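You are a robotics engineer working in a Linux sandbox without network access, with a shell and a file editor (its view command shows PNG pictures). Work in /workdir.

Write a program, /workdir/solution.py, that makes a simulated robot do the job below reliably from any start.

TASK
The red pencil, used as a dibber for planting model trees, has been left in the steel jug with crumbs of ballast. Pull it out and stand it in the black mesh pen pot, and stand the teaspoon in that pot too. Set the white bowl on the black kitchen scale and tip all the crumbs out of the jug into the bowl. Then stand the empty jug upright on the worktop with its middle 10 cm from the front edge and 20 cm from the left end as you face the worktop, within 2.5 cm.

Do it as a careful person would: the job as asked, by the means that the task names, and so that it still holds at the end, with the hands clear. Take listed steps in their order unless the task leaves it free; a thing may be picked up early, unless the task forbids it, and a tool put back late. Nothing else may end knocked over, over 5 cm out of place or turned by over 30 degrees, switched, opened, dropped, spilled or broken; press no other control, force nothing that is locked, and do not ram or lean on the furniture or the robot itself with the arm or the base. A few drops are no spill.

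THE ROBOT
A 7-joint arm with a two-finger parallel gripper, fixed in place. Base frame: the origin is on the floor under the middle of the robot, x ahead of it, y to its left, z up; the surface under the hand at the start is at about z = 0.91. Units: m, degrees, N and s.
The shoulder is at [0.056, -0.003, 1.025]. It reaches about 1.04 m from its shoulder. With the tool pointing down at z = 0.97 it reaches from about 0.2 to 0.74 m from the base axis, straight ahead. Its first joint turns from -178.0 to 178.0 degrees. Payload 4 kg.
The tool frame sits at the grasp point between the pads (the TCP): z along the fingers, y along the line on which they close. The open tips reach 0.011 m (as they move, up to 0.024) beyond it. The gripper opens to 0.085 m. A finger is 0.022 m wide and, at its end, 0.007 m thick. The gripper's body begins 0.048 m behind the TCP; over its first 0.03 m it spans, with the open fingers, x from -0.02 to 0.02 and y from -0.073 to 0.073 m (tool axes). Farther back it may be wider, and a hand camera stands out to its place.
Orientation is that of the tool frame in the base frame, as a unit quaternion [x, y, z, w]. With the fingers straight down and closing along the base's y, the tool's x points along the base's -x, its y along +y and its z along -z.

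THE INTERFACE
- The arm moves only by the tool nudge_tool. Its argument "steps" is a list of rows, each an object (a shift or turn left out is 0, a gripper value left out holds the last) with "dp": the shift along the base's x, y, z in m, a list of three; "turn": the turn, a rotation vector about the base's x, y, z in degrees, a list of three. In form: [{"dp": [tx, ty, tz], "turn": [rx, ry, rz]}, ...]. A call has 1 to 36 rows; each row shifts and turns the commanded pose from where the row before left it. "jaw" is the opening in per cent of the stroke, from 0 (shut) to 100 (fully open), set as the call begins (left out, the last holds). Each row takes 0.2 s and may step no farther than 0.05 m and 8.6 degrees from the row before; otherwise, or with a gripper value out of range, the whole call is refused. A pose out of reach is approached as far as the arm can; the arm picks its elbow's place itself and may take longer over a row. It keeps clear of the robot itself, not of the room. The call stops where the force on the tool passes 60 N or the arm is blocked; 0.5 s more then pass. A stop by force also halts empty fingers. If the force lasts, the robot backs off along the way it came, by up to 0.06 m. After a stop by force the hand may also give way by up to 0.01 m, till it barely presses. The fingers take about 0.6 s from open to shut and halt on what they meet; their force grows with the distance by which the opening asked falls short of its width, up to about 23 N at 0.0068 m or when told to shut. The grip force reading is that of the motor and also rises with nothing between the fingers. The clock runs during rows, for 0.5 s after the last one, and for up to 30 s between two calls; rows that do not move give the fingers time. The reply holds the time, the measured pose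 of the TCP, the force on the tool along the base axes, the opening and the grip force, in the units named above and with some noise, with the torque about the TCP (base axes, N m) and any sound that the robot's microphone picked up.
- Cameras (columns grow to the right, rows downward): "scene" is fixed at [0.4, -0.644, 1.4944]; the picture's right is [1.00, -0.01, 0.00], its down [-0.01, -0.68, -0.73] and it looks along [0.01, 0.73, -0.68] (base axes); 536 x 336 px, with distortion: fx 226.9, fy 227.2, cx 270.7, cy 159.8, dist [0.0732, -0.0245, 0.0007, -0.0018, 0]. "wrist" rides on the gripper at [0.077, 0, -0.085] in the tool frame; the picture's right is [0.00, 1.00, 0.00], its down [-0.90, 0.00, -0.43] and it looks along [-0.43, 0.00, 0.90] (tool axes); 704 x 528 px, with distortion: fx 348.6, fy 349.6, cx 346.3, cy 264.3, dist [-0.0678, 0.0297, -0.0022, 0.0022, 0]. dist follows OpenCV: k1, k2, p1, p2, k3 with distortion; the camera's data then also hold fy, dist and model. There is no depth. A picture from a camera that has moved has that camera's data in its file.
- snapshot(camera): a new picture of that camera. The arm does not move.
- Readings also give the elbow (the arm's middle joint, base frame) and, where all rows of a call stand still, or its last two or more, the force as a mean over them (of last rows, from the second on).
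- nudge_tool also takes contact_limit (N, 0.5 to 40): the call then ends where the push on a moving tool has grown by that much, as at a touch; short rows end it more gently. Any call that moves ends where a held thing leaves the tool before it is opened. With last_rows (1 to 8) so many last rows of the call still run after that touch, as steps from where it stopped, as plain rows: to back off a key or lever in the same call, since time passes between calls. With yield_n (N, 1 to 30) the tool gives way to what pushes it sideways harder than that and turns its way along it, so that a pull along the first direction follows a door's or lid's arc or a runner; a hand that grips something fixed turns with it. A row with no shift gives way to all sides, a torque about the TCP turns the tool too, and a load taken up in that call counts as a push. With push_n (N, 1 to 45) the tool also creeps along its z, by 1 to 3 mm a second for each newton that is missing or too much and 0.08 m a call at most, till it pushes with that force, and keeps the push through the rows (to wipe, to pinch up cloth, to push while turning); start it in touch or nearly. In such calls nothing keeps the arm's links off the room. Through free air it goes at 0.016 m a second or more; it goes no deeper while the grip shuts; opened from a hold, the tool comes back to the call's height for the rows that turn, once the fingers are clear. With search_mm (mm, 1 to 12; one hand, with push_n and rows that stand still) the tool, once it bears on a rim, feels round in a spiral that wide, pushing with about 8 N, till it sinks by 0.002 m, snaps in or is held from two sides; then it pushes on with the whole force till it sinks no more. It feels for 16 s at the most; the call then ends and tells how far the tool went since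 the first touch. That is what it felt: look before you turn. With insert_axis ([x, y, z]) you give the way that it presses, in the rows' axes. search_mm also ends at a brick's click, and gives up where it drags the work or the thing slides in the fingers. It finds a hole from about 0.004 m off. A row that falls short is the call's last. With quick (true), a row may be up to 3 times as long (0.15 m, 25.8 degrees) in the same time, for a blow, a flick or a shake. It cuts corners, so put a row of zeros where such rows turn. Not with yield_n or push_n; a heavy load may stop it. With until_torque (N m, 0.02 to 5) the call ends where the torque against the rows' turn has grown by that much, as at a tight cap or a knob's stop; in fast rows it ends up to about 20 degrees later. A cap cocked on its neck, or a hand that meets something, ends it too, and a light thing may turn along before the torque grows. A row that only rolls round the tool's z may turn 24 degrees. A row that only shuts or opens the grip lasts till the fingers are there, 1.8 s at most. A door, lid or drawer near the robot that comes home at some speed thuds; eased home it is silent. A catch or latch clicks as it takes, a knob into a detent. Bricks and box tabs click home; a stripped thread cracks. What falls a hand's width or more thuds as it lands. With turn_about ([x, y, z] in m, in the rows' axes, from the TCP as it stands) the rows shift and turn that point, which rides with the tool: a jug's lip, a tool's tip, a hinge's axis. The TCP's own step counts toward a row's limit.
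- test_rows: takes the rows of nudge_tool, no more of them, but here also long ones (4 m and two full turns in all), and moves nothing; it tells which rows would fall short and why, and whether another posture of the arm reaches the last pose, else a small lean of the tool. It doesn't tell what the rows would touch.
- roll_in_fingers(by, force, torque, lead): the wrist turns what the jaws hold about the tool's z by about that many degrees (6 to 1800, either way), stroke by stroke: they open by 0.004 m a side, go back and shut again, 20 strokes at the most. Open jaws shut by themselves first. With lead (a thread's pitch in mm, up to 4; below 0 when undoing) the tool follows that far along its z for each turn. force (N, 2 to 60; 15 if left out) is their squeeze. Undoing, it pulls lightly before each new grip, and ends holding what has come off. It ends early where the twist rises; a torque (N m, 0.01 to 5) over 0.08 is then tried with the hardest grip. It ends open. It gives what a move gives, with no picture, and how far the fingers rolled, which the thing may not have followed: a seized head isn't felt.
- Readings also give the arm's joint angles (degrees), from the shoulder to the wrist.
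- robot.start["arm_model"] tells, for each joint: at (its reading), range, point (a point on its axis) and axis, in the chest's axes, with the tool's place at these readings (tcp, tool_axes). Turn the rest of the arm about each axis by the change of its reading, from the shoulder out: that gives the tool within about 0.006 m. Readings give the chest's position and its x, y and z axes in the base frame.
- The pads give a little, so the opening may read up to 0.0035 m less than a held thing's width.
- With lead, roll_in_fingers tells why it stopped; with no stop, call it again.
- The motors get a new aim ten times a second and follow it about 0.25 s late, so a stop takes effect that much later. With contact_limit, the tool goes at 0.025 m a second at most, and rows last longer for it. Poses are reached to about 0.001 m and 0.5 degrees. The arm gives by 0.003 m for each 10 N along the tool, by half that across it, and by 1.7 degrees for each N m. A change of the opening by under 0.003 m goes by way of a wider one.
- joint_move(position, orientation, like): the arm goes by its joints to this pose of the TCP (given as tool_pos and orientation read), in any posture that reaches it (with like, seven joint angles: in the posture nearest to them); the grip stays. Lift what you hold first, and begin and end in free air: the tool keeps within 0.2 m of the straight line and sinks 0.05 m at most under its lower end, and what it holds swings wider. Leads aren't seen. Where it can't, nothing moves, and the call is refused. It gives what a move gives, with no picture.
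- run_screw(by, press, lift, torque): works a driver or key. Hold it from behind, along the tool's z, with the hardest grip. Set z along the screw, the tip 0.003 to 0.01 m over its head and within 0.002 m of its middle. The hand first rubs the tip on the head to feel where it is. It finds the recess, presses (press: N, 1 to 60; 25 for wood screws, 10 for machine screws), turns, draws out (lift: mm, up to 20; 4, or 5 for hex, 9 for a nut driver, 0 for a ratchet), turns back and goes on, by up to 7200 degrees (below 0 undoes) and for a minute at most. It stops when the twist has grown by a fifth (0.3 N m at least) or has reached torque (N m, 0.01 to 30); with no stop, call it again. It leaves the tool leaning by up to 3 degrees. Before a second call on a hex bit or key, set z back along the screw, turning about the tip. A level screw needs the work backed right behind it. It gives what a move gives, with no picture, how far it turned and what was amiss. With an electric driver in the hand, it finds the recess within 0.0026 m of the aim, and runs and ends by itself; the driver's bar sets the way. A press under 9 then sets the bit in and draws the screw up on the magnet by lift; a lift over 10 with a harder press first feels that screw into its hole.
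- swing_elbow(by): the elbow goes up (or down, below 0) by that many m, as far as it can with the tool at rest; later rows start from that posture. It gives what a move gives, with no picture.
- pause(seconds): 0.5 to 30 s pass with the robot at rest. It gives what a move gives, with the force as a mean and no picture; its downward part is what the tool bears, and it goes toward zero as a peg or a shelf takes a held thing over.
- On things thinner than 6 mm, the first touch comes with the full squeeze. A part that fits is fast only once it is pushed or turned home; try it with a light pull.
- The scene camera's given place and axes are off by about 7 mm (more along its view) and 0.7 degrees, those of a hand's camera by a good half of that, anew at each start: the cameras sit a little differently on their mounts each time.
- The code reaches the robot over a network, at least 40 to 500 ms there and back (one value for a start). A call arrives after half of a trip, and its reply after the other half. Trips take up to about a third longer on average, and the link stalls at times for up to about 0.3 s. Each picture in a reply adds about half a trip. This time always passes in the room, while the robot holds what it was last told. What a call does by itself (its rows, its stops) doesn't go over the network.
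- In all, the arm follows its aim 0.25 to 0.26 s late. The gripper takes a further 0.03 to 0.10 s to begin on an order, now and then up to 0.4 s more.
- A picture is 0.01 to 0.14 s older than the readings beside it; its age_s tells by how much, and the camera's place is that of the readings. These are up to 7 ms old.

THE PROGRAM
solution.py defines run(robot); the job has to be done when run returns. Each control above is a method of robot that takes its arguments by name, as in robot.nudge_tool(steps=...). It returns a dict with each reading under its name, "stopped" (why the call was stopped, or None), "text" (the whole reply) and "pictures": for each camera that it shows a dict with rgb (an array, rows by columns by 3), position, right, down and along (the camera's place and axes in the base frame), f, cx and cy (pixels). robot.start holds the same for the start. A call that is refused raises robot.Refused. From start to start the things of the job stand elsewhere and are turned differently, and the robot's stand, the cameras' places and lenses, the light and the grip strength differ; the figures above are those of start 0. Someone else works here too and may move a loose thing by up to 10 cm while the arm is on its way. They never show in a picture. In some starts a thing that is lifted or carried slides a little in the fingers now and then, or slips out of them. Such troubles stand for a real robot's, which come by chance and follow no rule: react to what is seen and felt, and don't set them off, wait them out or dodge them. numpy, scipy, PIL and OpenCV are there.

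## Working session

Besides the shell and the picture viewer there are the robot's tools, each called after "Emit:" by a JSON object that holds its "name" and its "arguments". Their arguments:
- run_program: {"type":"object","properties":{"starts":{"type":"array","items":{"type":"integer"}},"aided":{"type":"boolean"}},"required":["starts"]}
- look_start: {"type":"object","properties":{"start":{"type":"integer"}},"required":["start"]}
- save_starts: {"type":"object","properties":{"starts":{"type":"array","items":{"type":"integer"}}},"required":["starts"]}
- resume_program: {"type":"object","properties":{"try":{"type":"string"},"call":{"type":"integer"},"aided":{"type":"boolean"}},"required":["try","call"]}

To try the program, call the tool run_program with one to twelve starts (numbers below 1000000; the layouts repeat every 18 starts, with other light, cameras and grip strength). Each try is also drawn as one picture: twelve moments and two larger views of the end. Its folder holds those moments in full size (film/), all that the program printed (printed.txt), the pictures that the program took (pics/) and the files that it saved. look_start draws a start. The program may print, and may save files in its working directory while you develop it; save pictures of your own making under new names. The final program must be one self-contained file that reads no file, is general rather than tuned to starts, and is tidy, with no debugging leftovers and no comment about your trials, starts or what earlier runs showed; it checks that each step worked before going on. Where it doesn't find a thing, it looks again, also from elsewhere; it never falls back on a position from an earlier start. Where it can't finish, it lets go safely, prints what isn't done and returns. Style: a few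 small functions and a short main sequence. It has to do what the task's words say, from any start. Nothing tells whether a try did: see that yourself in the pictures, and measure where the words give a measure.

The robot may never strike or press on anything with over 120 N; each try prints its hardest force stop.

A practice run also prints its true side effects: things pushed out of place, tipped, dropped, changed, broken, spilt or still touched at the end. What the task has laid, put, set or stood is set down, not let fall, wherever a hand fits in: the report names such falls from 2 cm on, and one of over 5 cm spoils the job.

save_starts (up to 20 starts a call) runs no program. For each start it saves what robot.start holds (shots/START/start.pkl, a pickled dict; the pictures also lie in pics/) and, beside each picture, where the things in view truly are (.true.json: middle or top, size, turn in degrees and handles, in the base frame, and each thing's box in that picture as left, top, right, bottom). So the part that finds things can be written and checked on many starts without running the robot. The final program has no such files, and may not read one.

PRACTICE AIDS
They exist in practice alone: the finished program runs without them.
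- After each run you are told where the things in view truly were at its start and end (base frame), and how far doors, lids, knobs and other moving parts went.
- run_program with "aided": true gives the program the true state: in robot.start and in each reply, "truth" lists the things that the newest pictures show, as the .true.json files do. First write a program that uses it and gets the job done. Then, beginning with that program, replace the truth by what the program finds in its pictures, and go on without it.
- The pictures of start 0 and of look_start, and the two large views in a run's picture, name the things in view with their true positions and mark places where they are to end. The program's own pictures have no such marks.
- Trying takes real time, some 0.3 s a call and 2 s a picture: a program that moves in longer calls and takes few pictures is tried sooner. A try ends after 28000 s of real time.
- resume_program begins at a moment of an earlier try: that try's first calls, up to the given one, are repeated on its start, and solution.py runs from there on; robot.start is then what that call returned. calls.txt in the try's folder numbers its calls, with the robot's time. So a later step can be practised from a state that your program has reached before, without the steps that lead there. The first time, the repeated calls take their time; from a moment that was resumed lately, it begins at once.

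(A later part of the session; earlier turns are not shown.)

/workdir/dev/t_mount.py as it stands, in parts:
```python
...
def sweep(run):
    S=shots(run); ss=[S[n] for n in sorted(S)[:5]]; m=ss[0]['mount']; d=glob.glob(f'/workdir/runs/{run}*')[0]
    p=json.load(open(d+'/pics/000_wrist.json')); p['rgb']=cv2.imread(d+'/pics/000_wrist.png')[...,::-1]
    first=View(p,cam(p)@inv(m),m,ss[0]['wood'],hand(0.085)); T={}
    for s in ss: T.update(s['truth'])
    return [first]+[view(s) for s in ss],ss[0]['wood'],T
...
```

Emit:
{"name": "run_program", "arguments": {"starts": [200,201,202,203,204,205,206,207,208]}}

```text
start 200: the program ran to its end; ended at 471 s after 211 calls; force stops 0; side effects: none; picture: runs/041_start200/film.png
truly, at the start (base frame, m): pencil middle [0.617, 0.349, 0.914], turned -131.0 degrees; pen pot middle [0.498, 0.204, 0.959], turned 88.0 degrees; teaspoon middle [0.354, -0.473, 0.917], turned -103.0 degrees; mixing bowl middle [0.658, -0.359, 0.944], turned 89.0 degrees; kitchen scale pan top [0.566, 0.0, 0.928], turned -90.0 degrees; ballast jug middle [0.701, 0.196, 0.968], turned -40.0 degrees; hobby cupboard worktop top [0.638, -0.55, 0.91], turned -90.0 degrees; kitchen scale tare button middle [0.462, -0.055, 0.929], slid to -0.0 (shut 0.0, open 0.002); kitchen scale middle [0.548, 0.0, 0.919], turned -90.0 degrees; small enamel tin middle [0.57, 0.398, 1.018], turned -180.0 degrees
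truly, at the end (base frame, m): pencil middle [0.513, 0.196, 0.986], turned -35.0 degrees; pen pot middle [0.498, 0.204, 0.959], turned 88.0 degrees; teaspoon middle [0.513, 0.23, 0.983], turned -121.0 degrees; mixing bowl middle [0.567, 0.0, 0.962], turned 129.0 degrees; kitchen scale pan top [0.566, 0.0, 0.928], turned -90.0 degrees; ballast jug middle [0.434, 0.339, 0.968], turned -61.0 degrees; hobby cupboard worktop top [0.638, -0.55, 0.91], turned -90.0 degrees; small enamel tin middle [0.57, 0.398, 1.018], turned -180.0 degrees; small enamel tin middle [0.57, 0.398, 0.946], turned -180.0 degrees
truly, parts that move: kitchen scale tare button slides from 0 (shut) to 2 (open) mm: -0 at the start, -0 to -0 on the way, -0 at the end; second left hobby cupboard drawer slides from 0 (shut) to 475 (open) mm: 0 at the start, 0 to 0 on the way, 0 at the end; left hobby cupboard cupboard door turns from 0 (shut) to 94 (open) degrees: 0 at the start, 0 to 0 on the way, 0 at the end
All done.

start 201: the program ran to its end; ended at 470 s after 222 calls; force stops 0; side effects: none; picture: runs/041_start201/film.png
truly, at the start (base frame, m): pencil middle [0.617, 0.348, 0.914], turned -131.0 degrees; pen pot middle [0.383, 0.2, 0.959], turned -93.0 degrees; teaspoon middle [0.519, -0.482, 0.917], turned -156.0 degrees; mixing bowl middle [0.63, -0.258, 0.944], turned 108.0 degrees; kitchen scale pan top [0.566, 0.0, 0.928], turned -90.0 degrees; ballast jug middle [0.61, 0.18, 0.968], turned -40.0 degrees; kitchen scale tare button middle [0.462, -0.055, 0.929], slid to -0.0 (shut 0.0, open 0.002)
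truly, at the end (base frame, m): pencil middle [0.372, 0.211, 0.986], turned 112.0 degrees; pen pot middle [0.377, 0.196, 0.959], turned -90.0 degrees; teaspoon middle [0.375, 0.189, 0.974], turned -41.0 degrees; mixing bowl middle [0.569, -0.002, 0.962], turned 110.0 degrees; kitchen scale pan top [0.566, 0.0, 0.928], turned -90.0 degrees; ballast jug middle [0.43, 0.358, 0.968], turned 96.0 degrees; small enamel tin middle [0.57, 0.398, 1.018], turned 180.0 degrees; small enamel tin middle [0.57, 0.398, 0.946], turned 180.0 degrees; kitchen scale middle [0.548, 0.0, 0.919], turned -90.0 degrees
truly, parts that move: kitchen scale tare button slides from 0 (shut) to 2 (open) mm: -0 at the start, -0 to -0 on the way, -0 at the end; second left hobby cupboard drawer slides from 0 (shut) to 475 (open) mm: 0 at the start, 0 to 0 on the way, 0 at the end; top left hobby cupboard drawer slides from 0 (shut) to 475 (open) mm: 0 at the start, 0 to 0 on the way, 0 at the end
All done.

start 202: the program ran to its end; ended at 443 s after 217 calls; force stops 0; side effects: none; picture: runs/041_start202/film.png
truly, at the start (base frame, m): pencil middle [0.667, 0.349, 0.914], turned -131.0 degrees; pen pot middle [0.45, 0.168, 0.959], turned 174.0 degrees; teaspoon middle [0.437, -0.441, 0.917], turned 137.0 degrees; mixing bowl middle [0.681, -0.213, 0.944], turned 63.0 degrees; kitchen scale pan top [0.616, 0.0, 0.928], turned -90.0 degrees; ballast jug middle [0.732, 0.19, 0.968], turned -40.0 degrees; hobby cupboard worktop top [0.688, -0.55, 0.91], turned -90.0 degrees; kitchen scale tare button middle [0.512, -0.055, 0.929], slid to -0.0 (shut 0.0, open 0.002); kitchen scale middle [0.598, 0.0, 0.919], turned -90.0 degrees
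truly, at the end (base frame, m): pencil middle [0.453, 0.148, 0.987], turned -48.0 degrees; pen pot middle [0.45, 0.168, 0.959], turned 174.0 degrees; teaspoon middle [0.453, 0.169, 0.973], turned 58.0 degrees; mixing bowl middle [0.618, 0.004, 0.962], turned 85.0 degrees; kitchen scale pan top [0.616, 0.0, 0.928], turned -90.0 degrees; ballast jug middle [0.479, 0.356, 0.968], turned 102.0 degrees; small enamel tin middle [0.62, 0.398, 1.018], turned -180.0 degrees; small enamel tin middle [0.62, 0.398, 0.946], turned -180.0 degrees; kitchen scale middle [0.598, 0.0, 0.919], turned -90.0 degrees
truly, parts that move: kitchen scale tare button slides from 0 (shut) to 2 (open) mm: -0 at the start, -0 to -0 on the way, -0 at the end; top left hobby cupboard drawer slides from 0 (shut) to 475 (open) mm: 0 at the start, 0 to 0 on the way, 0 at the end; second left hobby cupboard drawer slides from 0 (shut) to 475 (open) mm: 0 at the start, 0 to 0 on the way, 0 at the end; left hobby cupboard cupboard door turns from 0 (shut) to 94 (open) degrees: 0 at the start, 0 to 0 on the way, 0 at the end
All done.

start 203: the program ran to its end; ended at 485 s after 217 calls; force stops 0; side effects: none; picture: runs/041_start203/film.png
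truly, at the start (base frame, m): pencil middle [0.667, 0.298, 0.914], turned -131.0 degrees; pen pot middle [0.421, 0.126, 0.959], turned -57.0 degrees; teaspoon middle [0.51, -0.638, 0.917], turned 60.0 degrees; mixing bowl middle [0.607, -0.317, 0.944], turned -165.0 degrees; kitchen scale pan top [0.616, -0.05, 0.928], turned -90.0 degrees; ballast jug middle [0.723, 0.148, 0.968], turned -40.0 degrees; hobby cupboard worktop top [0.688, -0.6, 0.91], turned -90.0 degrees; kitchen scale tare button middle [0.512, -0.105, 0.929], slid to -0.0 (shut 0.0, open 0.002); kitchen scale middle [0.598, -0.05, 0.919], turned -90.0 degrees
truly, at the end (base frame, m): pencil middle [0.435, 0.119, 0.985], turned -27.0 degrees; pen pot middle [0.421, 0.126, 0.959], turned -57.0 degrees; teaspoon middle [0.427, 0.139, 0.978], turned 58.0 degrees; mixing bowl middle [0.617, -0.053, 0.962], turned -145.0 degrees; kitchen scale pan top [0.616, -0.05, 0.928], turned -90.0 degrees; ballast jug middle [0.48, 0.309, 0.968], turned 81.0 degrees; hobby cupboard worktop top [0.688, -0.6, 0.91], turned -90.0 degrees; small enamel tin middle [0.62, 0.348, 1.018], turned 180.0 degrees; small enamel tin middle [0.62, 0.348, 0.946], turned 180.0 degrees; kitchen scale middle [0.598, -0.05, 0.919], turned -90.0 degrees
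truly, parts that move: kitchen scale tare button slides from 0 (shut) to 2 (open) mm: -0 at the start, -0 to -0 on the way, -0 at the end; top left hobby cupboard drawer slides from 0 (shut) to 475 (open) mm: 0 at the start, 0 to 0 on the way, 0 at the end; second left hobby cupboard drawer slides from 0 (shut) to 475 (open) mm: 0 at the start, 0 to 0 on the way, 0 at the end
All done.

start 204: the program ran to its end; ended at 550 s after 242 calls; force stops 0; side effects: none; picture: runs/041_start204/film.png
truly, at the start (base frame, m): pencil middle [0.575, 0.29, 1.033], turned -95.0 degrees; pen pot middle [0.401, 0.174, 0.959], turned 57.0 degrees; teaspoon middle [0.389, -0.523, 0.917], turned -154.0 degrees; mixing bowl middle [0.665, -0.227, 0.944], turned 90.0 degrees; kitchen scale pan top [0.566, 0.0, 0.928], turned -90.0 degrees; ballast jug middle [0.594, 0.23, 0.968], turned -40.0 degrees; hobby cupboard worktop top [0.638, -0.55, 0.91], turned -90.0 degrees; small enamel tin middle [0.57, 0.398, 1.018], turned 180.0 degrees; small enamel tin middle [0.57, 0.398, 0.946], turned 180.0 degrees; kitchen scale middle [0.548, 0.0, 0.919], turned -90.0 degrees; kitchen scale tare button middle [0.462, -0.055, 0.929], slid to -0.0 (shut 0.0, open 0.002)
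truly, at the end (base frame, m): pencil middle [0.4, 0.189, 0.985], turned -93.0 degrees; pen pot middle [0.401, 0.174, 0.959], turned 57.0 degrees; teaspoon middle [0.415, 0.168, 0.979], turned -22.0 degrees; mixing bowl middle [0.566, 0.0, 0.962], turned 130.0 degrees; kitchen scale pan top [0.566, 0.0, 0.928], turned -90.0 degrees; ballast jug middle [0.437, 0.335, 0.968], turned -45.0 degrees; hobby cupboard worktop top [0.638, -0.55, 0.91], turned -90.0 degrees; small enamel tin middle [0.57, 0.398, 1.018], turned 180.0 degrees; small enamel tin middle [0.57, 0.398, 0.946], turned 180.0 degrees; kitchen scale middle [0.548, 0.0, 0.919], turned -90.0 degrees; kitchen scale tare button middle [0.462, -0.055, 0.929], slid to -0.0 (shut 0.0, open 0.002)
truly, parts that move: kitchen scale tare button slides from 0 (shut) to 2 (open) mm: -0 at the start, -0 to -0 on the way, -0 at the end; second left hobby cupboard drawer slides from 0 (shut) to 475 (open) mm: 0 at the start, 0 to 0 on the way, 0 at the end
Setback: the bowl is no longer where it was.
Setback: the jug slipped out of the fingers.
All done.

start 205: the program ran to its end; ended at 452 s after 213 calls; force stops 0; side effects: none; picture: runs/041_start205/film.png
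truly, at the start (base frame, m): pencil middle [0.667, 0.349, 0.914], turned -131.0 degrees; pen pot middle [0.443, 0.166, 0.959], turned -71.0 degrees; teaspoon middle [0.475, -0.413, 0.917], turned -32.0 degrees; mixing bowl middle [0.651, -0.267, 0.944], turned -102.0 degrees; kitchen scale pan top [0.616, 0.0, 0.928], turned -90.0 degrees; ballast jug middle [0.723, 0.181, 0.968], turned -40.0 degrees; hobby cupboard worktop top [0.688, -0.55, 0.91], turned -90.0 degrees; kitchen scale tare button middle [0.512, -0.055, 0.929], slid to -0.0 (shut 0.0, open 0.002); kitchen scale middle [0.598, 0.0, 0.919], turned -90.0 degrees
truly, at the end (base frame, m): pencil middle [0.454, 0.154, 0.986], turned -40.0 degrees; pen pot middle [0.443, 0.166, 0.959], turned -71.0 degrees; teaspoon middle [0.457, 0.189, 0.981], turned -174.0 degrees; mixing bowl middle [0.618, 0.0, 0.962], turned -102.0 degrees; kitchen scale pan top [0.616, 0.0, 0.928], turned -90.0 degrees; ballast jug middle [0.477, 0.36, 0.968], turned 101.0 degrees; hobby cupboard worktop top [0.688, -0.55, 0.91], turned -90.0 degrees; small enamel tin middle [0.62, 0.398, 1.018], turned -180.0 degrees; small enamel tin middle [0.62, 0.398, 0.946], turned -180.0 degrees; kitchen scale middle [0.598, 0.0, 0.919], turned -90.0 degrees; kitchen scale tare button middle [0.512, -0.055, 0.929], slid to -0.0 (shut 0.0, open 0.002)
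truly, parts that move: kitchen scale tare button slides from 0 (shut) to 2 (open) mm: -0 at the start, -0 to -0 on the way, -0 at the end; top left hobby cupboard drawer slides from 0 (shut) to 475 (open) mm: 0 at the start, 0 to 0 on the way, 0 at the end; second left hobby cupboard drawer slides from 0 (shut) to 475 (open) mm: 0 at the start, 0 to 0 on the way, 0 at the end; left hobby cupboard cupboard door turns from 0 (shut) to 94 (open) degrees: 0 at the start, 0 to 0 on the way, 0 at the end
All done.

start 206: the program ran to its end; ended at 534 s after 257 calls; force stops 0; side effects: none; picture: runs/041_start206/film.png
truly, at the start (base frame, m): pencil middle [0.717, 0.348, 0.914], turned -131.0 degrees; pen pot middle [0.491, 0.196, 0.959], turned 3.0 degrees; teaspoon middle [0.538, -0.391, 0.917], turned -22.0 degrees; mixing bowl middle [0.637, -0.211, 0.944], turned -66.0 degrees; kitchen scale pan top [0.666, 0.0, 0.928], turned -90.0 degrees; ballast jug middle [0.633, 0.235, 0.968], turned -40.0 degrees; hobby cupboard worktop top [0.738, -0.55, 0.91], turned -90.0 degrees; small enamel tin middle [0.67, 0.398, 1.018], turned 180.0 degrees; small enamel tin middle [0.67, 0.398, 0.946], turned 180.0 degrees; kitchen scale tare button middle [0.562, -0.055, 0.929], slid to -0.0 (shut 0.0, open 0.002); kitchen scale middle [0.648, 0.0, 0.919], turned -90.0 degrees
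truly, at the end (base frame, m): pencil middle [0.504, 0.186, 0.986], turned -36.0 degrees; pen pot middle [0.491, 0.196, 0.959], turned 3.0 degrees; teaspoon middle [0.5, 0.172, 0.981], turned 163.0 degrees; mixing bowl middle [0.668, -0.002, 0.962], turned -27.0 degrees; kitchen scale pan top [0.666, 0.0, 0.928], turned -90.0 degrees; ballast jug middle [0.534, 0.34, 0.968], turned -59.0 degrees; hobby cupboard worktop top [0.738, -0.55, 0.91], turned -90.0 degrees; small enamel tin middle [0.67, 0.398, 1.018], turned 180.0 degrees; small enamel tin middle [0.67, 0.398, 0.946], turned 180.0 degrees
truly, parts that move: kitchen scale tare button slides from 0 (shut) to 2 (open) mm: -0 at the start, -0 to -0 on the way, -0 at the end; top left hobby cupboard drawer slides from 0 (shut) to 475 (open) mm: 0 at the start, 0 to 0 on the way, 0 at the end; second left hobby cupboard drawer slides from 0 (shut) to 475 (open) mm: 0 at the start, 0 to 0 on the way, 0 at the end; left hobby cupboard cupboard door turns from 0 (shut) to 94 (open) degrees: 0 at the start, 0 to 0 on the way, 0 at the end
Setback: the pencil was hemmed in.
All done.

start 207: the program ran to its end; ended at 560 s after 259 calls; force stops 0; side effects: none; picture: runs/041_start207/film.png
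truly, at the start (base frame, m): pencil middle [0.575, 0.29, 1.033], turned -102.0 degrees; pen pot middle [0.428, 0.16, 0.959], turned -23.0 degrees; teaspoon middle [0.479, -0.604, 0.917], turned 24.0 degrees; mixing bowl middle [0.426, -0.198, 0.944], turned -13.0 degrees; kitchen scale pan top [0.566, 0.0, 0.928], turned -90.0 degrees; ballast jug middle [0.587, 0.229, 0.968], turned -40.0 degrees; hobby cupboard worktop top [0.638, -0.55, 0.91], turned -90.0 degrees; small enamel tin middle [0.57, 0.398, 1.018], turned 180.0 degrees; kitchen scale middle [0.548, 0.0, 0.919], turned -90.0 degrees; kitchen scale tare button middle [0.462, -0.055, 0.929], slid to -0.0 (shut 0.0, open 0.002); small enamel tin middle [0.57, 0.398, 0.946], turned 180.0 degrees
truly, at the end (base frame, m): pencil middle [0.432, 0.174, 0.985], turned -103.0 degrees; pen pot middle [0.428, 0.16, 0.959], turned -23.0 degrees; teaspoon middle [0.454, 0.15, 0.982], turned 161.0 degrees; mixing bowl middle [0.566, 0.001, 0.962], turned 29.0 degrees; kitchen scale pan top [0.566, 0.0, 0.928], turned -90.0 degrees; ballast jug middle [0.438, 0.347, 0.968], turned -20.0 degrees; hobby cupboard worktop top [0.638, -0.55, 0.91], turned -90.0 degrees; small enamel tin middle [0.57, 0.398, 1.018], turned 180.0 degrees; small enamel tin middle [0.57, 0.398, 0.946], turned 180.0 degrees; kitchen scale middle [0.548, 0.0, 0.919], turned -90.0 degrees
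truly, parts that move: kitchen scale tare button slides from 0 (shut) to 2 (open) mm: -0 at the start, -0 to -0 on the way, -0 at the end
Setback: the teaspoon slipped out of the fingers.
Setback: the teaspoon slipped out of the fingers.
All done.

start 208: the program ran to its end; ended at 511 s after 206 calls; force stops 0; side effects: none; picture: runs/041_start208/film.png
truly, at the start (base frame, m): pencil middle [0.634, 0.271, 0.986], turned -79.0 degrees; pen pot middle [0.444, 0.172, 0.959], turned 35.0 degrees; teaspoon middle [0.409, -0.248, 0.917], turned -100.0 degrees; mixing bowl middle [0.565, -0.197, 0.944], turned -158.0 degrees; kitchen scale pan top [0.616, 0.0, 0.928], turned -90.0 degrees; ballast jug middle [0.653, 0.253, 0.968], turned -40.0 degrees; hobby cupboard worktop top [0.688, -0.55, 0.91], turned -90.0 degrees; kitchen scale tare button middle [0.512, -0.055, 0.929], slid to -0.0 (shut 0.0, open 0.002); kitchen scale middle [0.598, 0.0, 0.919], turned -90.0 degrees
truly, at the end (base frame, m): pencil middle [0.445, 0.187, 0.985], turned -101.0 degrees; pen pot middle [0.444, 0.172, 0.959], turned 35.0 degrees; teaspoon middle [0.452, 0.148, 0.981], turned 62.0 degrees; mixing bowl middle [0.618, 0.001, 0.962], turned -159.0 degrees; kitchen scale pan top [0.616, 0.0, 0.928], turned -90.0 degrees; ballast jug middle [0.485, 0.348, 0.968], turned -21.0 degrees; small enamel tin middle [0.62, 0.398, 1.018], turned 180.0 degrees; small enamel tin middle [0.62, 0.398, 0.946], turned 180.0 degrees; kitchen scale middle [0.598, 0.0, 0.919], turned -90.0 degrees; kitchen scale tare button middle [0.512, -0.055, 0.929], slid to -0.0 (shut 0.0, open 0.002)
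truly, parts that move: kitchen scale tare button slides from 0 (shut) to 2 (open) mm: -0 at the start, -0 to -0 on the way, -0 at the end
All done.
```

```bash
cd /workdir/dev; cat ends.py; ls ../runs/041_start200 ../runs/041_start200/film; python ends.py 041
```

```text
# last wrist picture (jug from above) of each run, cropped
import sys,glob,cv2,numpy as np
ims=[]
for pat in sys.argv[1:]:
  for d in sorted(glob.glob(f'/workdir/runs/{pat}*')):
    f=sorted(glob.glob(d+'/pics/*wrist.png'))[-1]; im=cv2.imread(f)[60:380,190:510].copy()
    im=cv2.resize(im,(250,250)); cv2.putText(im,d.split('/')[-1],(3,18),0,0.55,(0,255,255),2); ims.append(im)
while len(ims)%5: ims.append(np.zeros_like(ims[0]))
cv2.imwrite('/tmp/a.png',np.vstack([np.hstack(ims[i:i+5]) for i in range(0,len(ims),5)]))
../runs/041_start200:
calls.txt
film
film.png
pics
printed.txt
solution.py

../runs/041_start200/film:
00_0s.png
01_18s.png
02_43s.png
03_93s.png
04_117s.png
05_148s.png
06_181s.png
07_229s.png
08_272s.png
09_322s.png
10_408s.png
11_471s.png
```

View /tmp/a.png

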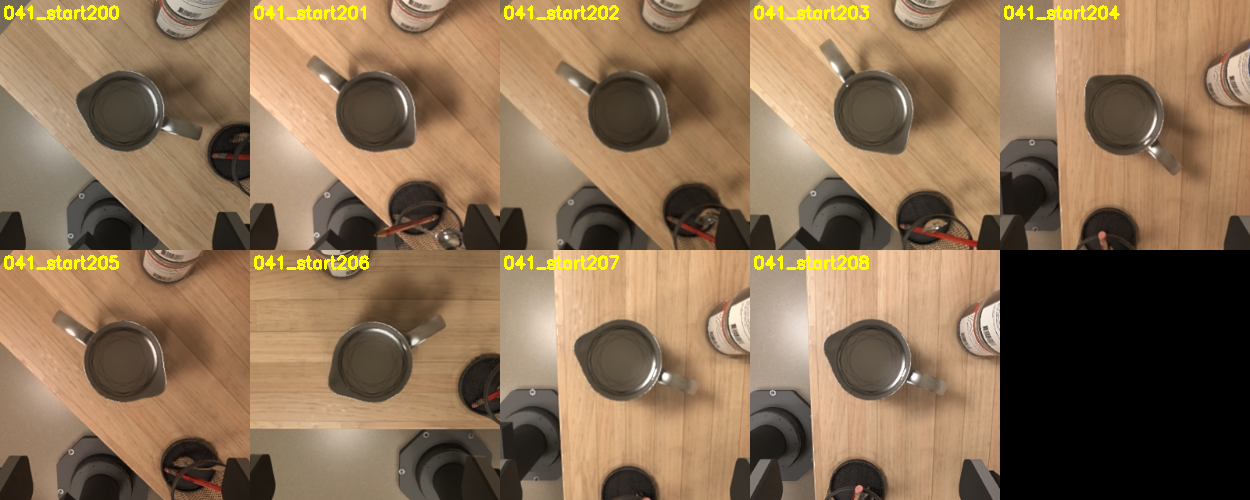

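View /workdir/runs/041_start204/film.png

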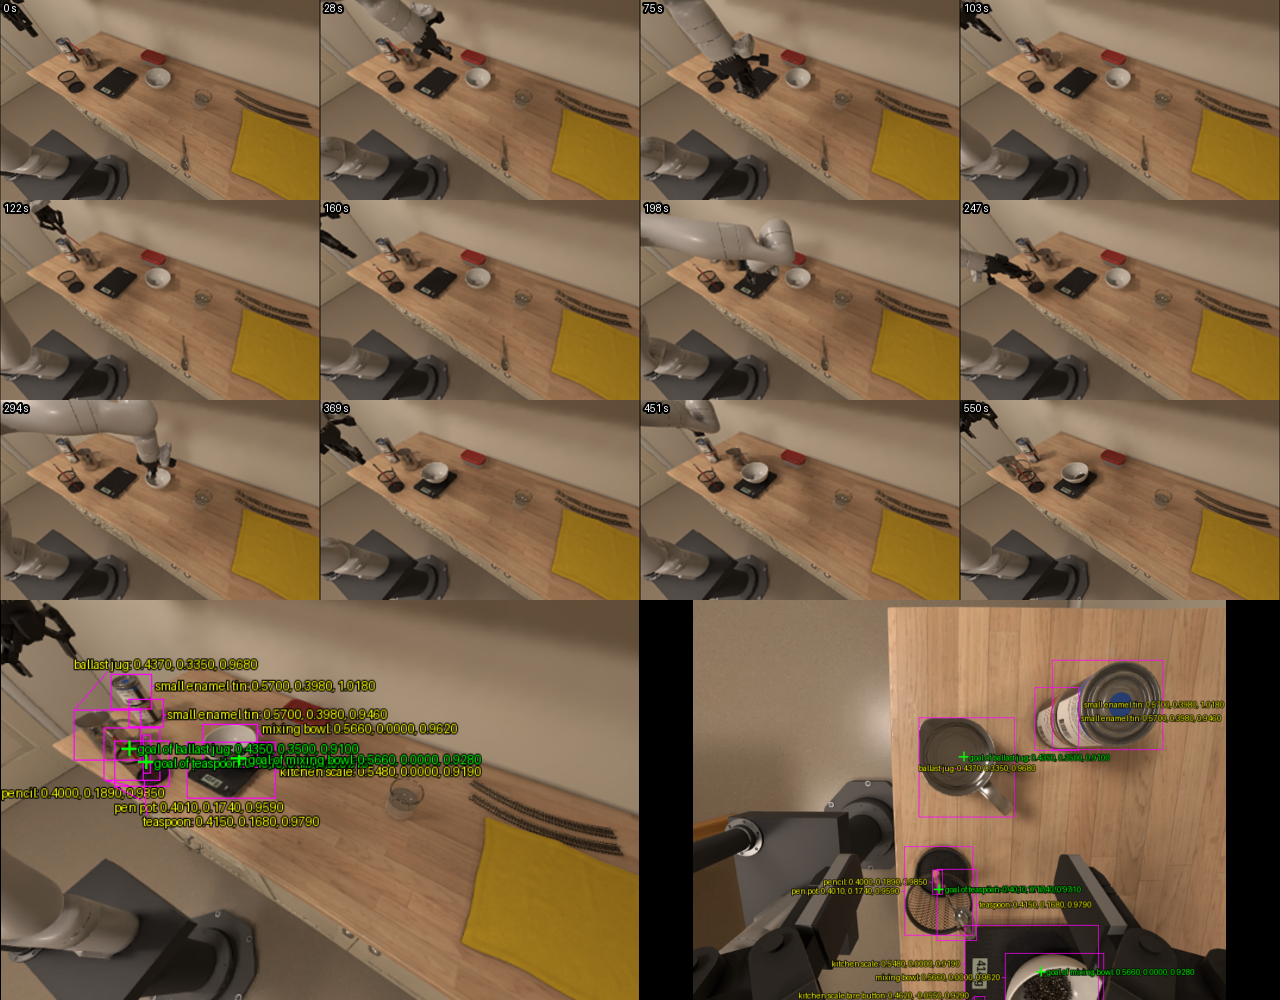

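```bash
cd /workdir; python - <<'E'
import cv2,numpy as np
ims=[]
for s in (204,201,206):
    im=cv2.imread(f'runs/041_start{s}/film.png')[600:1000,690:1230]
    ims.append(im)
a=cv2.imread('runs/041_start204/film.png')[730:790,100:460]
top=cv2.resize(a,(1620,270),interpolation=cv2.INTER_CUBIC)
cv2.imwrite('/tmp/a.png',np.vstack([top,np.hstack(ims)]))
E
grep -l -i goal shots/*/pics/*.true.json start0/pics/* 2>/dev/null | head -3
```

```text
(no output)
```

View /tmp/a.png

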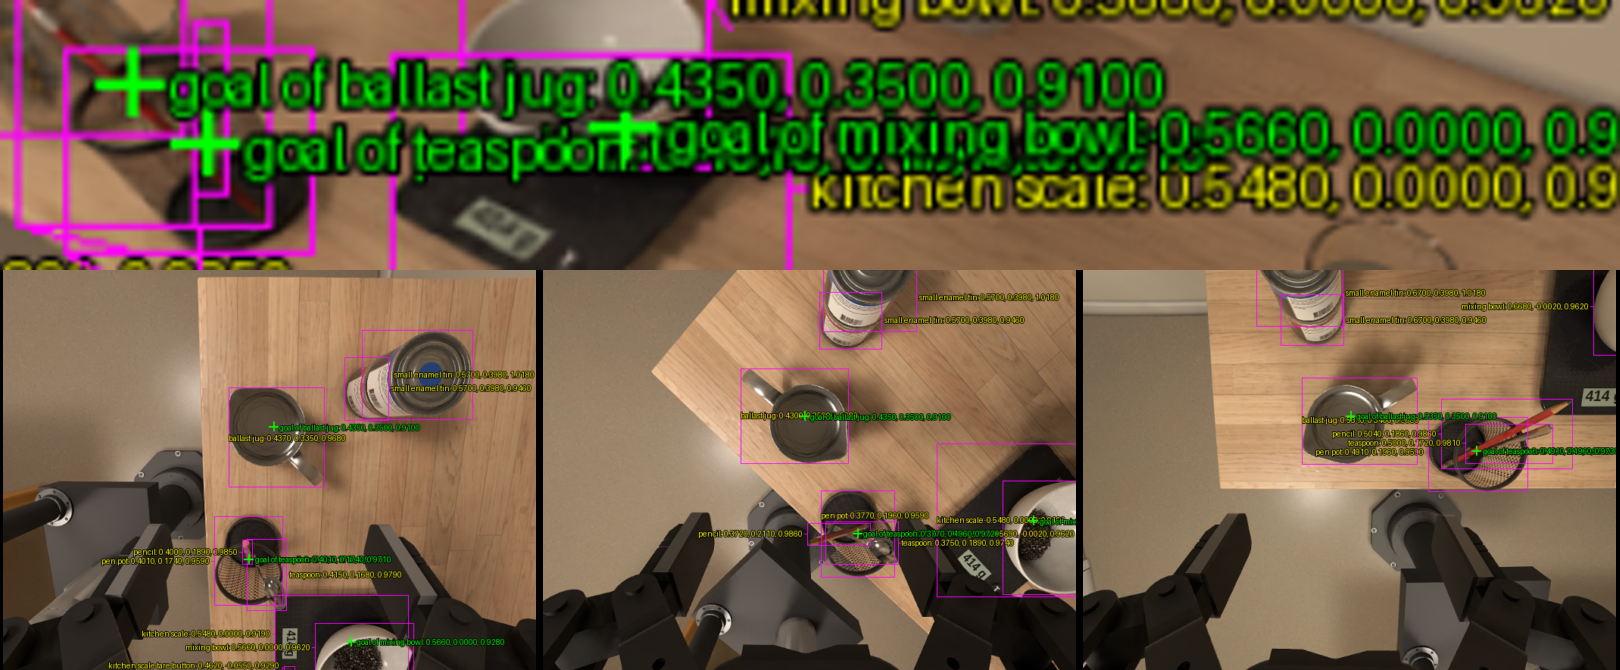

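Emit:
{"name": "run_program", "arguments": {"starts": [209,210,211,212,213,214,215,216,217]}}

```text
start 209: the program ran to its end; ended at 454 s after 218 calls; force stops 0; side effects: none; picture: runs/042_start209/film.png
truly, at the start (base frame, m): pencil middle [0.667, 0.298, 0.914], turned -131.0 degrees; pen pot middle [0.491, 0.115, 0.959], turned -89.0 degrees; teaspoon middle [0.747, -0.372, 0.917], turned 110.0 degrees; mixing bowl middle [0.549, -0.315, 0.944], turned 159.0 degrees; kitchen scale pan top [0.616, -0.05, 0.928], turned -90.0 degrees; ballast jug middle [0.725, 0.174, 0.968], turned -40.0 degrees; small enamel tin middle [0.62, 0.348, 1.018], turned 180.0 degrees; small enamel tin middle [0.62, 0.348, 0.946], turned 180.0 degrees; kitchen scale middle [0.598, -0.05, 0.919], turned -90.0 degrees; kitchen scale tare button middle [0.512, -0.105, 0.929], slid to -0.0 (shut 0.0, open 0.002)
truly, at the end (base frame, m): pencil middle [0.505, 0.106, 0.986], turned -26.0 degrees; pen pot middle [0.491, 0.115, 0.959], turned -89.0 degrees; teaspoon middle [0.494, 0.113, 0.973], turned -67.0 degrees; mixing bowl middle [0.617, -0.051, 0.962], turned 179.0 degrees; kitchen scale pan top [0.616, -0.05, 0.928], turned -90.0 degrees; ballast jug middle [0.48, 0.309, 0.968], turned 97.0 degrees; small enamel tin middle [0.62, 0.348, 1.018], turned 180.0 degrees; small enamel tin middle [0.62, 0.348, 0.946], turned 180.0 degrees; kitchen scale middle [0.598, -0.05, 0.919], turned -90.0 degrees
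truly, parts that move: kitchen scale tare button slides from 0 (shut) to 2 (open) mm: -0 at the start, -0 to -0 on the way, -0 at the end; second left hobby cupboard drawer slides from 0 (shut) to 475 (open) mm: 0 at the start, 0 to 0 on the way, 0 at the end
All done.

start 210: the program ran to its end; ended at 617 s after 255 calls; force stops 0; side effects: none; picture: runs/042_start210/film.png
truly, at the start (base frame, m): pencil middle [0.572, 0.34, 1.051], turned -91.0 degrees; pen pot middle [0.37, 0.028, 0.959], turned -106.0 degrees; teaspoon middle [0.477, -0.591, 0.917], turned 103.0 degrees; mixing bowl middle [0.493, -0.427, 0.944], turned -89.0 degrees; kitchen scale pan top [0.566, 0.0, 0.928], turned -90.0 degrees; ballast jug middle [0.623, 0.258, 0.968], turned -40.0 degrees; hobby cupboard worktop top [0.638, -0.55, 0.91], turned -90.0 degrees; small enamel tin middle [0.57, 0.398, 1.018], turned 180.0 degrees; small enamel tin middle [0.57, 0.398, 0.946], turned 180.0 degrees
truly, at the end (base frame, m): pencil middle [0.377, 0.008, 0.986], turned -64.0 degrees; pen pot middle [0.372, 0.024, 0.959], turned -106.0 degrees; teaspoon middle [0.357, 0.004, 0.986], turned -112.0 degrees; mixing bowl middle [0.568, -0.001, 0.962], turned -30.0 degrees; kitchen scale pan top [0.566, 0.0, 0.928], turned -90.0 degrees; ballast jug middle [0.435, 0.346, 0.968], turned -41.0 degrees; hobby cupboard worktop top [0.638, -0.55, 0.91], turned -90.0 degrees; small enamel tin middle [0.57, 0.398, 1.018], turned 180.0 degrees; small enamel tin middle [0.57, 0.398, 0.946], turned 180.0 degrees; kitchen scale middle [0.548, 0.0, 0.919], turned -90.0 degrees; top left hobby cupboard drawer middle [0.575, 0.221, 0.778], slid to 0.0 (shut 0.0, open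 0.475)
truly, parts that move: kitchen scale tare button slides from 0 (shut) to 2 (open) mm: -0 at the start, -0 to -0 on the way, -0 at the end; top left hobby cupboard drawer slides from 0 (shut) to 475 (open) mm: 0 at the start, 0 to 0 on the way, 0 at the end; second left hobby cupboard drawer slides from 0 (shut) to 475 (open) mm: 0 at the start, 0 to 0 on the way, 0 at the end
Setback: the teaspoon did not go down into the pot.
All done.

start 211: the program ran to its end; ended at 693 s after 342 calls; force stops 0; side effects: none; picture: runs/042_start211/film.png
truly, at the start (base frame, m): pencil middle [0.667, 0.348, 0.914], turned -131.0 degrees; pen pot middle [0.493, 0.155, 0.959], turned 179.0 degrees; teaspoon middle [0.433, -0.513, 0.917], turned -120.0 degrees; mixing bowl middle [0.769, -0.291, 0.944], turned -99.0 degrees; kitchen scale pan top [0.616, 0.0, 0.928], turned -90.0 degrees; ballast jug middle [0.709, 0.191, 0.968], turned -40.0 degrees; hobby cupboard worktop top [0.688, -0.55, 0.91], turned -90.0 degrees; kitchen scale tare button middle [0.512, -0.055, 0.929], slid to -0.0 (shut 0.0, open 0.002); kitchen scale middle [0.598, 0.0, 0.919], turned -90.0 degrees
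truly, at the end (base frame, m): pencil middle [0.509, 0.149, 0.986], turned -35.0 degrees; pen pot middle [0.494, 0.156, 0.959], turned -180.0 degrees; teaspoon middle [0.51, 0.184, 0.984], turned -115.0 degrees; mixing bowl middle [0.622, 0.004, 0.962], turned -74.0 degrees; kitchen scale pan top [0.616, 0.0, 0.928], turned -90.0 degrees; ballast jug middle [0.476, 0.359, 0.968], turned 101.0 degrees; small enamel tin middle [0.62, 0.398, 1.018], turned 180.0 degrees; small enamel tin middle [0.62, 0.398, 0.946], turned 180.0 degrees; kitchen scale middle [0.598, 0.0, 0.919], turned -90.0 degrees; kitchen scale tare button middle [0.512, -0.055, 0.929], slid to -0.0 (shut 0.0, open 0.002)
truly, parts that move: kitchen scale tare button slides from 0 (shut) to 2 (open) mm: -0 at the start, -0 to -0 on the way, -0 at the end
Setback: the pencil slipped out of the fingers.
Setback: the fingers did not get round the pencil.
Setback: the pencil slipped out of the fingers.
Setback: the arm finds no way there.
All done.

start 212: the program ran to its end; ended at 466 s after 213 calls; force stops 0; side effects: none; picture: runs/042_start212/film.png
truly, at the start (base frame, m): pencil middle [0.667, 0.348, 0.914], turned -131.0 degrees; pen pot middle [0.523, 0.191, 0.959], turned 176.0 degrees; teaspoon middle [0.439, -0.527, 0.917], turned 63.0 degrees; mixing bowl middle [0.545, -0.264, 0.944], turned 169.0 degrees; kitchen scale pan top [0.616, 0.0, 0.928], turned -90.0 degrees; ballast jug middle [0.751, 0.24, 0.968], turned -40.0 degrees; hobby cupboard worktop top [0.688, -0.55, 0.91], turned -90.0 degrees; kitchen scale tare button middle [0.512, -0.055, 0.929], slid to -0.0 (shut 0.0, open 0.002); kitchen scale middle [0.598, 0.0, 0.919], turned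 -90.0 degrees
truly, at the end (base frame, m): pencil middle [0.537, 0.182, 0.986], turned -32.0 degrees; pen pot middle [0.523, 0.191, 0.959], turned 176.0 degrees; teaspoon middle [0.536, 0.218, 0.983], turned 65.0 degrees; mixing bowl middle [0.62, -0.002, 0.962], turned 167.0 degrees; kitchen scale pan top [0.616, 0.0, 0.928], turned -90.0 degrees; ballast jug middle [0.487, 0.354, 0.968], turned 36.0 degrees; small enamel tin middle [0.62, 0.398, 1.018], turned 180.0 degrees; small enamel tin middle [0.62, 0.398, 0.946], turned 180.0 degrees; kitchen scale middle [0.598, 0.0, 0.919], turned -90.0 degrees
truly, parts that move: kitchen scale tare button slides from 0 (shut) to 2 (open) mm: -0 at the start, -0 to -0 on the way, -0 at the end
All done.

start 213: the program ran to its end; ended at 435 s after 214 calls; force stops 0; side effects: none; picture: runs/042_start213/film.png
truly, at the start (base frame, m): pencil middle [0.617, 0.299, 0.914], turned -131.0 degrees; pen pot middle [0.371, -0.109, 0.959], turned 110.0 degrees; teaspoon middle [0.36, -0.262, 0.917], turned 86.0 degrees; mixing bowl middle [0.531, -0.392, 0.944], turned 83.0 degrees; kitchen scale pan top [0.566, -0.05, 0.928], turned -90.0 degrees; ballast jug middle [0.612, 0.132, 0.968], turned -40.0 degrees; hobby cupboard worktop top [0.638, -0.6, 0.91], turned -90.0 degrees; kitchen scale tare button middle [0.462, -0.105, 0.929], slid to -0.0 (shut 0.0, open 0.002); kitchen scale middle [0.548, -0.05, 0.919], turned -90.0 degrees
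truly, at the end (base frame, m): pencil middle [0.377, -0.124, 0.986], turned -78.0 degrees; pen pot middle [0.37, -0.108, 0.959], turned 110.0 degrees; teaspoon middle [0.368, -0.136, 0.982], turned 140.0 degrees; mixing bowl middle [0.568, -0.05, 0.962], turned 104.0 degrees; ballast jug middle [0.433, 0.292, 0.968], turned -43.0 degrees; hobby cupboard worktop top [0.638, -0.6, 0.91], turned -90.0 degrees; small enamel tin middle [0.57, 0.348, 1.018], turned -180.0 degrees; small enamel tin middle [0.57, 0.348, 0.946], turned -180.0 degrees
truly, parts that move: kitchen scale tare button slides from 0 (shut) to 2 (open) mm: -0 at the start, -0 to -0 on the way, -0 at the end; second left hobby cupboard drawer slides from 0 (shut) to 475 (open) mm: 0 at the start, 0 to 0 on the way, 0 at the end; left hobby cupboard cupboard door turns from 0 (shut) to 94 (open) degrees: 0 at the start, 0 to 0 on the way, 0 at the end; top left hobby cupboard drawer slides from 0 (shut) to 475 (open) mm: 0 at the start, 0 to 0 on the way, 0 at the end
All done.

start 214: the program ran to its end; ended at 518 s after 231 calls; force stops 0; side effects: none; picture: runs/042_start214/film.png
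truly, at the start (base frame, m): pencil middle [0.617, 0.348, 0.914], turned -131.0 degrees; pen pot middle [0.409, 0.192, 0.959], turned 94.0 degrees; teaspoon middle [0.438, -0.44, 0.917], turned -113.0 degrees; mixing bowl middle [0.646, -0.274, 0.944], turned -80.0 degrees; kitchen scale pan top [0.566, 0.0, 0.928], turned -90.0 degrees; ballast jug middle [0.675, 0.202, 0.968], turned -40.0 degrees; hobby cupboard worktop top [0.638, -0.55, 0.91], turned -90.0 degrees; kitchen scale tare button middle [0.462, -0.055, 0.929], slid to -0.0 (shut 0.0, open 0.002); kitchen scale middle [0.548, 0.0, 0.919], turned -90.0 degrees; small enamel tin middle [0.57, 0.398, 1.018], turned 180.0 degrees
truly, at the end (base frame, m): pencil middle [0.418, 0.181, 0.986], turned -41.0 degrees; pen pot middle [0.408, 0.193, 0.959], turned 94.0 degrees; teaspoon middle [0.399, 0.217, 0.98], turned -17.0 degrees; mixing bowl middle [0.569, 0.001, 0.962], turned -38.0 degrees; kitchen scale pan top [0.566, 0.0, 0.928], turned -90.0 degrees; ballast jug middle [0.424, 0.356, 0.968], turned 121.0 degrees; hobby cupboard worktop top [0.638, -0.55, 0.91], turned -90.0 degrees; small enamel tin middle [0.57, 0.398, 1.018], turned 180.0 degrees; small enamel tin middle [0.57, 0.398, 0.946], turned 180.0 degrees; kitchen scale middle [0.548, 0.0, 0.919], turned -90.0 degrees; kitchen scale tare button middle [0.462, -0.055, 0.929], slid to -0.0 (shut 0.0, open 0.002)
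truly, parts that move: kitchen scale tare button slides from 0 (shut) to 2 (open) mm: -0 at the start, -0 to -0 on the way, -0 at the end; top left hobby cupboard drawer slides from 0 (shut) to 475 (open) mm: 0 at the start, 0 to 0 on the way, 0 at the end; second left hobby cupboard drawer slides from 0 (shut) to 475 (open) mm: 0 at the start, 0 to 0 on the way, 0 at the end; left hobby cupboard cupboard door turns from 0 (shut) to 94 (open) degrees: 0 at the start, 0 to 0 on the way, 0 at the end
Setback: the pencil is no longer where it was.
All done.

start 215: the program ran to its end; ended at 416 s after 207 calls; force stops 0; side effects: none; picture: runs/042_start215/film.png
truly, at the start (base frame, m): pencil middle [0.571, 0.243, 1.032], turned -109.0 degrees; pen pot middle [0.391, 0.104, 0.959], turned -126.0 degrees; teaspoon middle [0.462, -0.498, 0.917], turned 55.0 degrees; mixing bowl middle [0.501, -0.256, 0.944], turned 74.0 degrees; kitchen scale pan top [0.566, -0.05, 0.928], turned -90.0 degrees; ballast jug middle [0.574, 0.191, 0.968], turned -40.0 degrees; hobby cupboard worktop top [0.638, -0.6, 0.91], turned -90.0 degrees; kitchen scale tare button middle [0.462, -0.105, 0.929], slid to -0.0 (shut 0.0, open 0.002)
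truly, at the end (base frame, m): pencil middle [0.389, 0.118, 0.985], turned -99.0 degrees; pen pot middle [0.384, 0.103, 0.959], turned -127.0 degrees; teaspoon middle [0.375, 0.106, 0.974], turned 95.0 degrees; mixing bowl middle [0.569, -0.05, 0.962], turned 73.0 degrees; ballast jug middle [0.435, 0.294, 0.968], turned -41.0 degrees; hobby cupboard worktop top [0.638, -0.6, 0.91], turned -90.0 degrees; small enamel tin middle [0.57, 0.348, 1.018], turned 180.0 degrees; small enamel tin middle [0.57, 0.348, 0.946], turned 180.0 degrees; kitchen scale middle [0.548, -0.05, 0.919], turned -90.0 degrees
truly, parts that move: kitchen scale tare button slides from 0 (shut) to 2 (open) mm: -0 at the start, -0 to -0 on the way, -0 at the end
All done.

start 216: the program ran to its end; ended at 647 s after 277 calls; force stops 0; side effects: none; picture: runs/042_start216/film.png
truly, at the start (base frame, m): pencil middle [0.667, 0.399, 0.914], turned -131.0 degrees; pen pot middle [0.419, 0.038, 0.959], turned 137.0 degrees; teaspoon middle [0.453, -0.458, 0.917], turned -18.0 degrees; mixing bowl middle [0.554, -0.187, 0.944], turned -175.0 degrees; kitchen scale pan top [0.616, 0.05, 0.928], turned -90.0 degrees; ballast jug middle [0.748, 0.25, 0.968], turned -40.0 degrees; hobby cupboard worktop top [0.688, -0.5, 0.91], turned -90.0 degrees; small enamel tin middle [0.62, 0.448, 1.018], turned -180.0 degrees
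truly, at the end (base frame, m): pencil middle [0.427, 0.024, 0.986], turned -59.0 degrees; pen pot middle [0.419, 0.038, 0.959], turned 137.0 degrees; teaspoon middle [0.417, 0.063, 0.98], turned -32.0 degrees; mixing bowl middle [0.615, 0.052, 0.962], turned -134.0 degrees; kitchen scale pan top [0.616, 0.05, 0.928], turned -90.0 degrees; ballast jug middle [0.484, 0.389, 0.968], turned -47.0 degrees; hobby cupboard worktop top [0.688, -0.5, 0.91], turned -90.0 degrees; small enamel tin middle [0.62, 0.448, 1.018], turned -180.0 degrees; small enamel tin middle [0.62, 0.448, 0.946], turned -180.0 degrees
truly, parts that move: kitchen scale tare button slides from 0 (shut) to 2 (open) mm: -0 at the start, -0 to -0 on the way, -0 at the end
Setback: the pencil slipped out of the fingers.
Setback: the pencil slipped out of the fingers.
Setback: the jug slipped out of the fingers.
All done.

start 217: the program ran to its end; ended at 456 s after 208 calls; force stops 0; side effects: none; picture: runs/042_start217/film.png
truly, at the start (base frame, m): pencil middle [0.667, 0.298, 0.914], turned -131.0 degrees; pen pot middle [0.475, 0.161, 0.959], turned -86.0 degrees; teaspoon middle [0.439, -0.277, 0.917], turned -85.0 degrees; mixing bowl middle [0.51, -0.483, 0.944], turned -87.0 degrees; kitchen scale pan top [0.616, -0.05, 0.928], turned -90.0 degrees; ballast jug middle [0.737, 0.176, 0.968], turned -40.0 degrees; small enamel tin middle [0.62, 0.348, 1.018], turned 180.0 degrees; small enamel tin middle [0.62, 0.348, 0.946], turned 180.0 degrees; kitchen scale middle [0.598, -0.05, 0.919], turned -90.0 degrees; kitchen scale tare button middle [0.512, -0.105, 0.929], slid to -0.0 (shut 0.0, open 0.002)
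truly, at the end (base frame, m): pencil middle [0.49, 0.154, 0.986], turned -32.0 degrees; pen pot middle [0.475, 0.161, 0.959], turned -86.0 degrees; teaspoon middle [0.49, 0.188, 0.983], turned -116.0 degrees; mixing bowl middle [0.617, -0.051, 0.962], turned -67.0 degrees; ballast jug middle [0.479, 0.289, 0.968], turned -79.0 degrees; small enamel tin middle [0.62, 0.348, 1.018], turned 180.0 degrees; small enamel tin middle [0.62, 0.348, 0.946], turned 180.0 degrees
truly, parts that move: kitchen scale tare button slides from 0 (shut) to 2 (open) mm: -0 at the start, -0 to -0 on the way, -0 at the end; top left hobby cupboard drawer slides from 0 (shut) to 475 (open) mm: 0 at the start, 0 to 0 on the way, 0 at the end; second left hobby cupboard drawer slides from 0 (shut) to 475 (open) mm: 0 at the start, 0 to 0 on the way, 0 at the end; left hobby cupboard cupboard door turns from 0 (shut) to 94 (open) degrees: 0 at the start, 0 to 0 on the way, 0 at the end
All done.
```

```bash
cd /workdir/dev; python - <<'E'
import numpy as np,cv2,glob
R={200:(.566,0,.434,.339,-61),201:(.566,0,.43,.358,96),202:(.616,0,.479,.356,102),203:(.616,-.05,.48,.309,81),204:(.566,0,.437,.335,-45),205:(.616,0,.477,.36,101),206:(.666,0,.534,.34,-59),207:(.566,0,.438,.347,-20),208:(.616,0,.485,.348,-21),
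209:(.616,-.05,.48,.309,97),210:(.566,0,.435,.346,-41),211:(.616,0,.476,.359,101),212:(.616,0,.487,.354,36),213:(.566,-.05,.433,.292,-43),214:(.566,0,.424,.356,121),215:(.566,-.05,.435,.294,-41),216:(.616,.05,.484,.389,-47),217:(.616,-.05,.479,.289,-79)}
o=[]
for s,(px,py,x,y,a) in R.items():
    m=np.array([x,y]); ax=m-0.021*np.array([np.cos(np.radians(a)),np.sin(np.radians(a))]); mark=np.array([px-.131,py+.35]); word=mark-[.0065,0]
    o.append([np.linalg.norm(p-g)*1e3 for p in (m,ax) for g in (word,mark)])
o=np.array(o); print('middle/word middle/mark axis/word axis/mark'); print('max',o.max(0).round(),'min',o.min(0).round())
ims=[]
for s in R:
    d=glob.glob(f'/workdir/runs/04[12]_start{s}')[0]; im=cv2.imread(sorted(glob.glob(d+'/pics/*wrist.png'))[-1]); im=cv2.resize(im[40:528,100:704],(302,244),interpolation=cv2.INTER_AREA); cv2.putText(im,str(s),(3,18),0,0.6,(0,255,255),2); ims.append(im)
ims=ims[9:]+[np.zeros_like(ims[0])]
cv2.imwrite('/tmp/a.png',np.vstack([np.hstack(ims[i:i+5]) for i in (0,5)]))
E
ls ../runs/042_start210/pics | tr '\n' ' ' | sed 's/_wrist.png//g; s/[0-9]*_wrist.json//g' | cut -c1-600
```

```text
middle/word middle/mark axis/word axis/mark
max [17. 15. 15. 20.] min [ 6.  2.  6. 11.]
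000_scene.json 000_scene.png  000  006  010  015  024  029  034  039  044  049  058  062  068  073  075  082  089  095  100  105  112  115  123  133  135  141  155  158  164  167  175  179  181  187  194  198  203  206  211  214  220  224  226  236  240  248  251  256  261  263  278  282  285  295 
```

View /tmp/a.png

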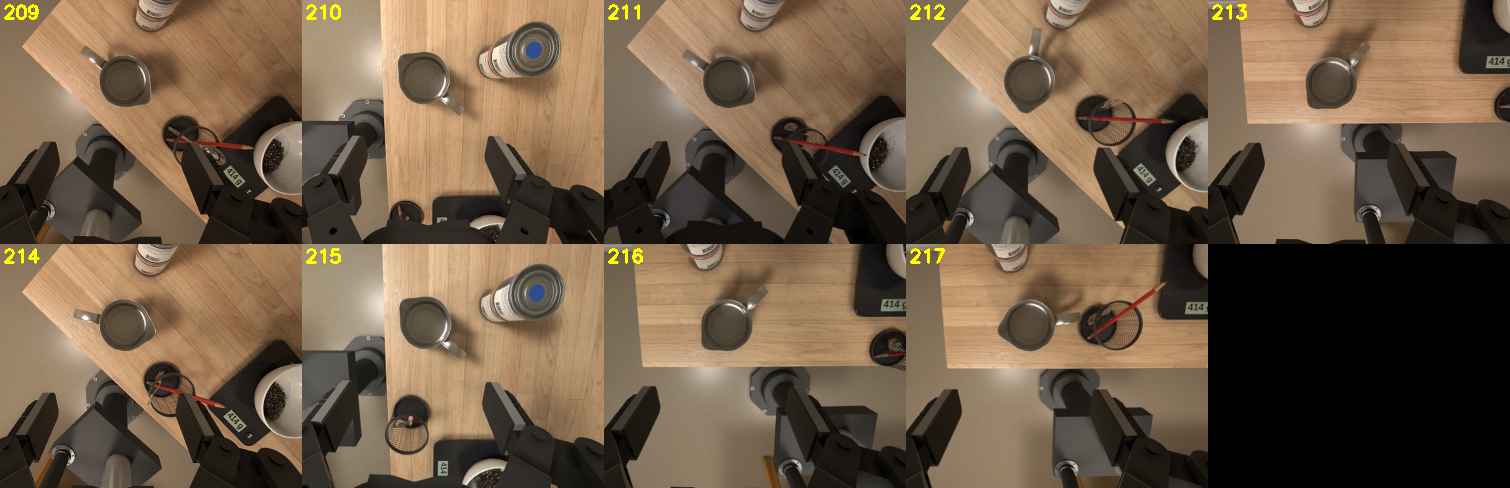

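```bash
cd /workdir/dev; python - <<'E'
import numpy as np,cv2,glob
ims=[]
for n in (135,141,155,175,179,181,187,194,198,203):
    im=cv2.imread(f'/workdir/runs/042_start210/pics/{n}_wrist.png'); im=cv2.resize(im[60:500,130:570],(310,310),interpolation=cv2.INTER_AREA); cv2.putText(im,str(n),(3,18),0,0.6,(0,255,255),2); ims.append(im)
cv2.imwrite('/tmp/a.png',np.vstack([np.hstack(ims[i:i+5]) for i in (0,5)]))
E
head -c 600 ../runs/042_start210/calls.txt; grep -n -i "touch\|stop" ../runs/042_start210/calls.txt | cut -c1-160 | head -12
```

```text
1 1.9 s nudge_tool
2 4.8 s joint_move
3 8.6 s joint_move
4 10.1 s pause
5 10.6 s snapshot
6 13.9 s joint_move
7 15.4 s pause
8 15.9 s snapshot
9 18.5 s joint_move
10 20.6 s joint_move
11 22.1 s pause
12 22.6 s snapshot
13 26.6 s joint_move
14 30.1 s joint_move
15 34.0 s joint_move
16 37.9 s joint_move
17 39.4 s pause
18 39.9 s snapshot
19 42.5 s joint_move
20 44.5 s joint_move
21 46.0 s pause
22 46.4 s snapshot
23 79.9 s joint_move
24 82.9 s joint_move
25 84.4 s pause
26 84.9 s snapshot
27 88.1 s joint_move
28 90.5 s joint_move
29 92.0 s pause
30 92.5 s snapshot
31 97.1 s joint_move
32 99.8 s 
```

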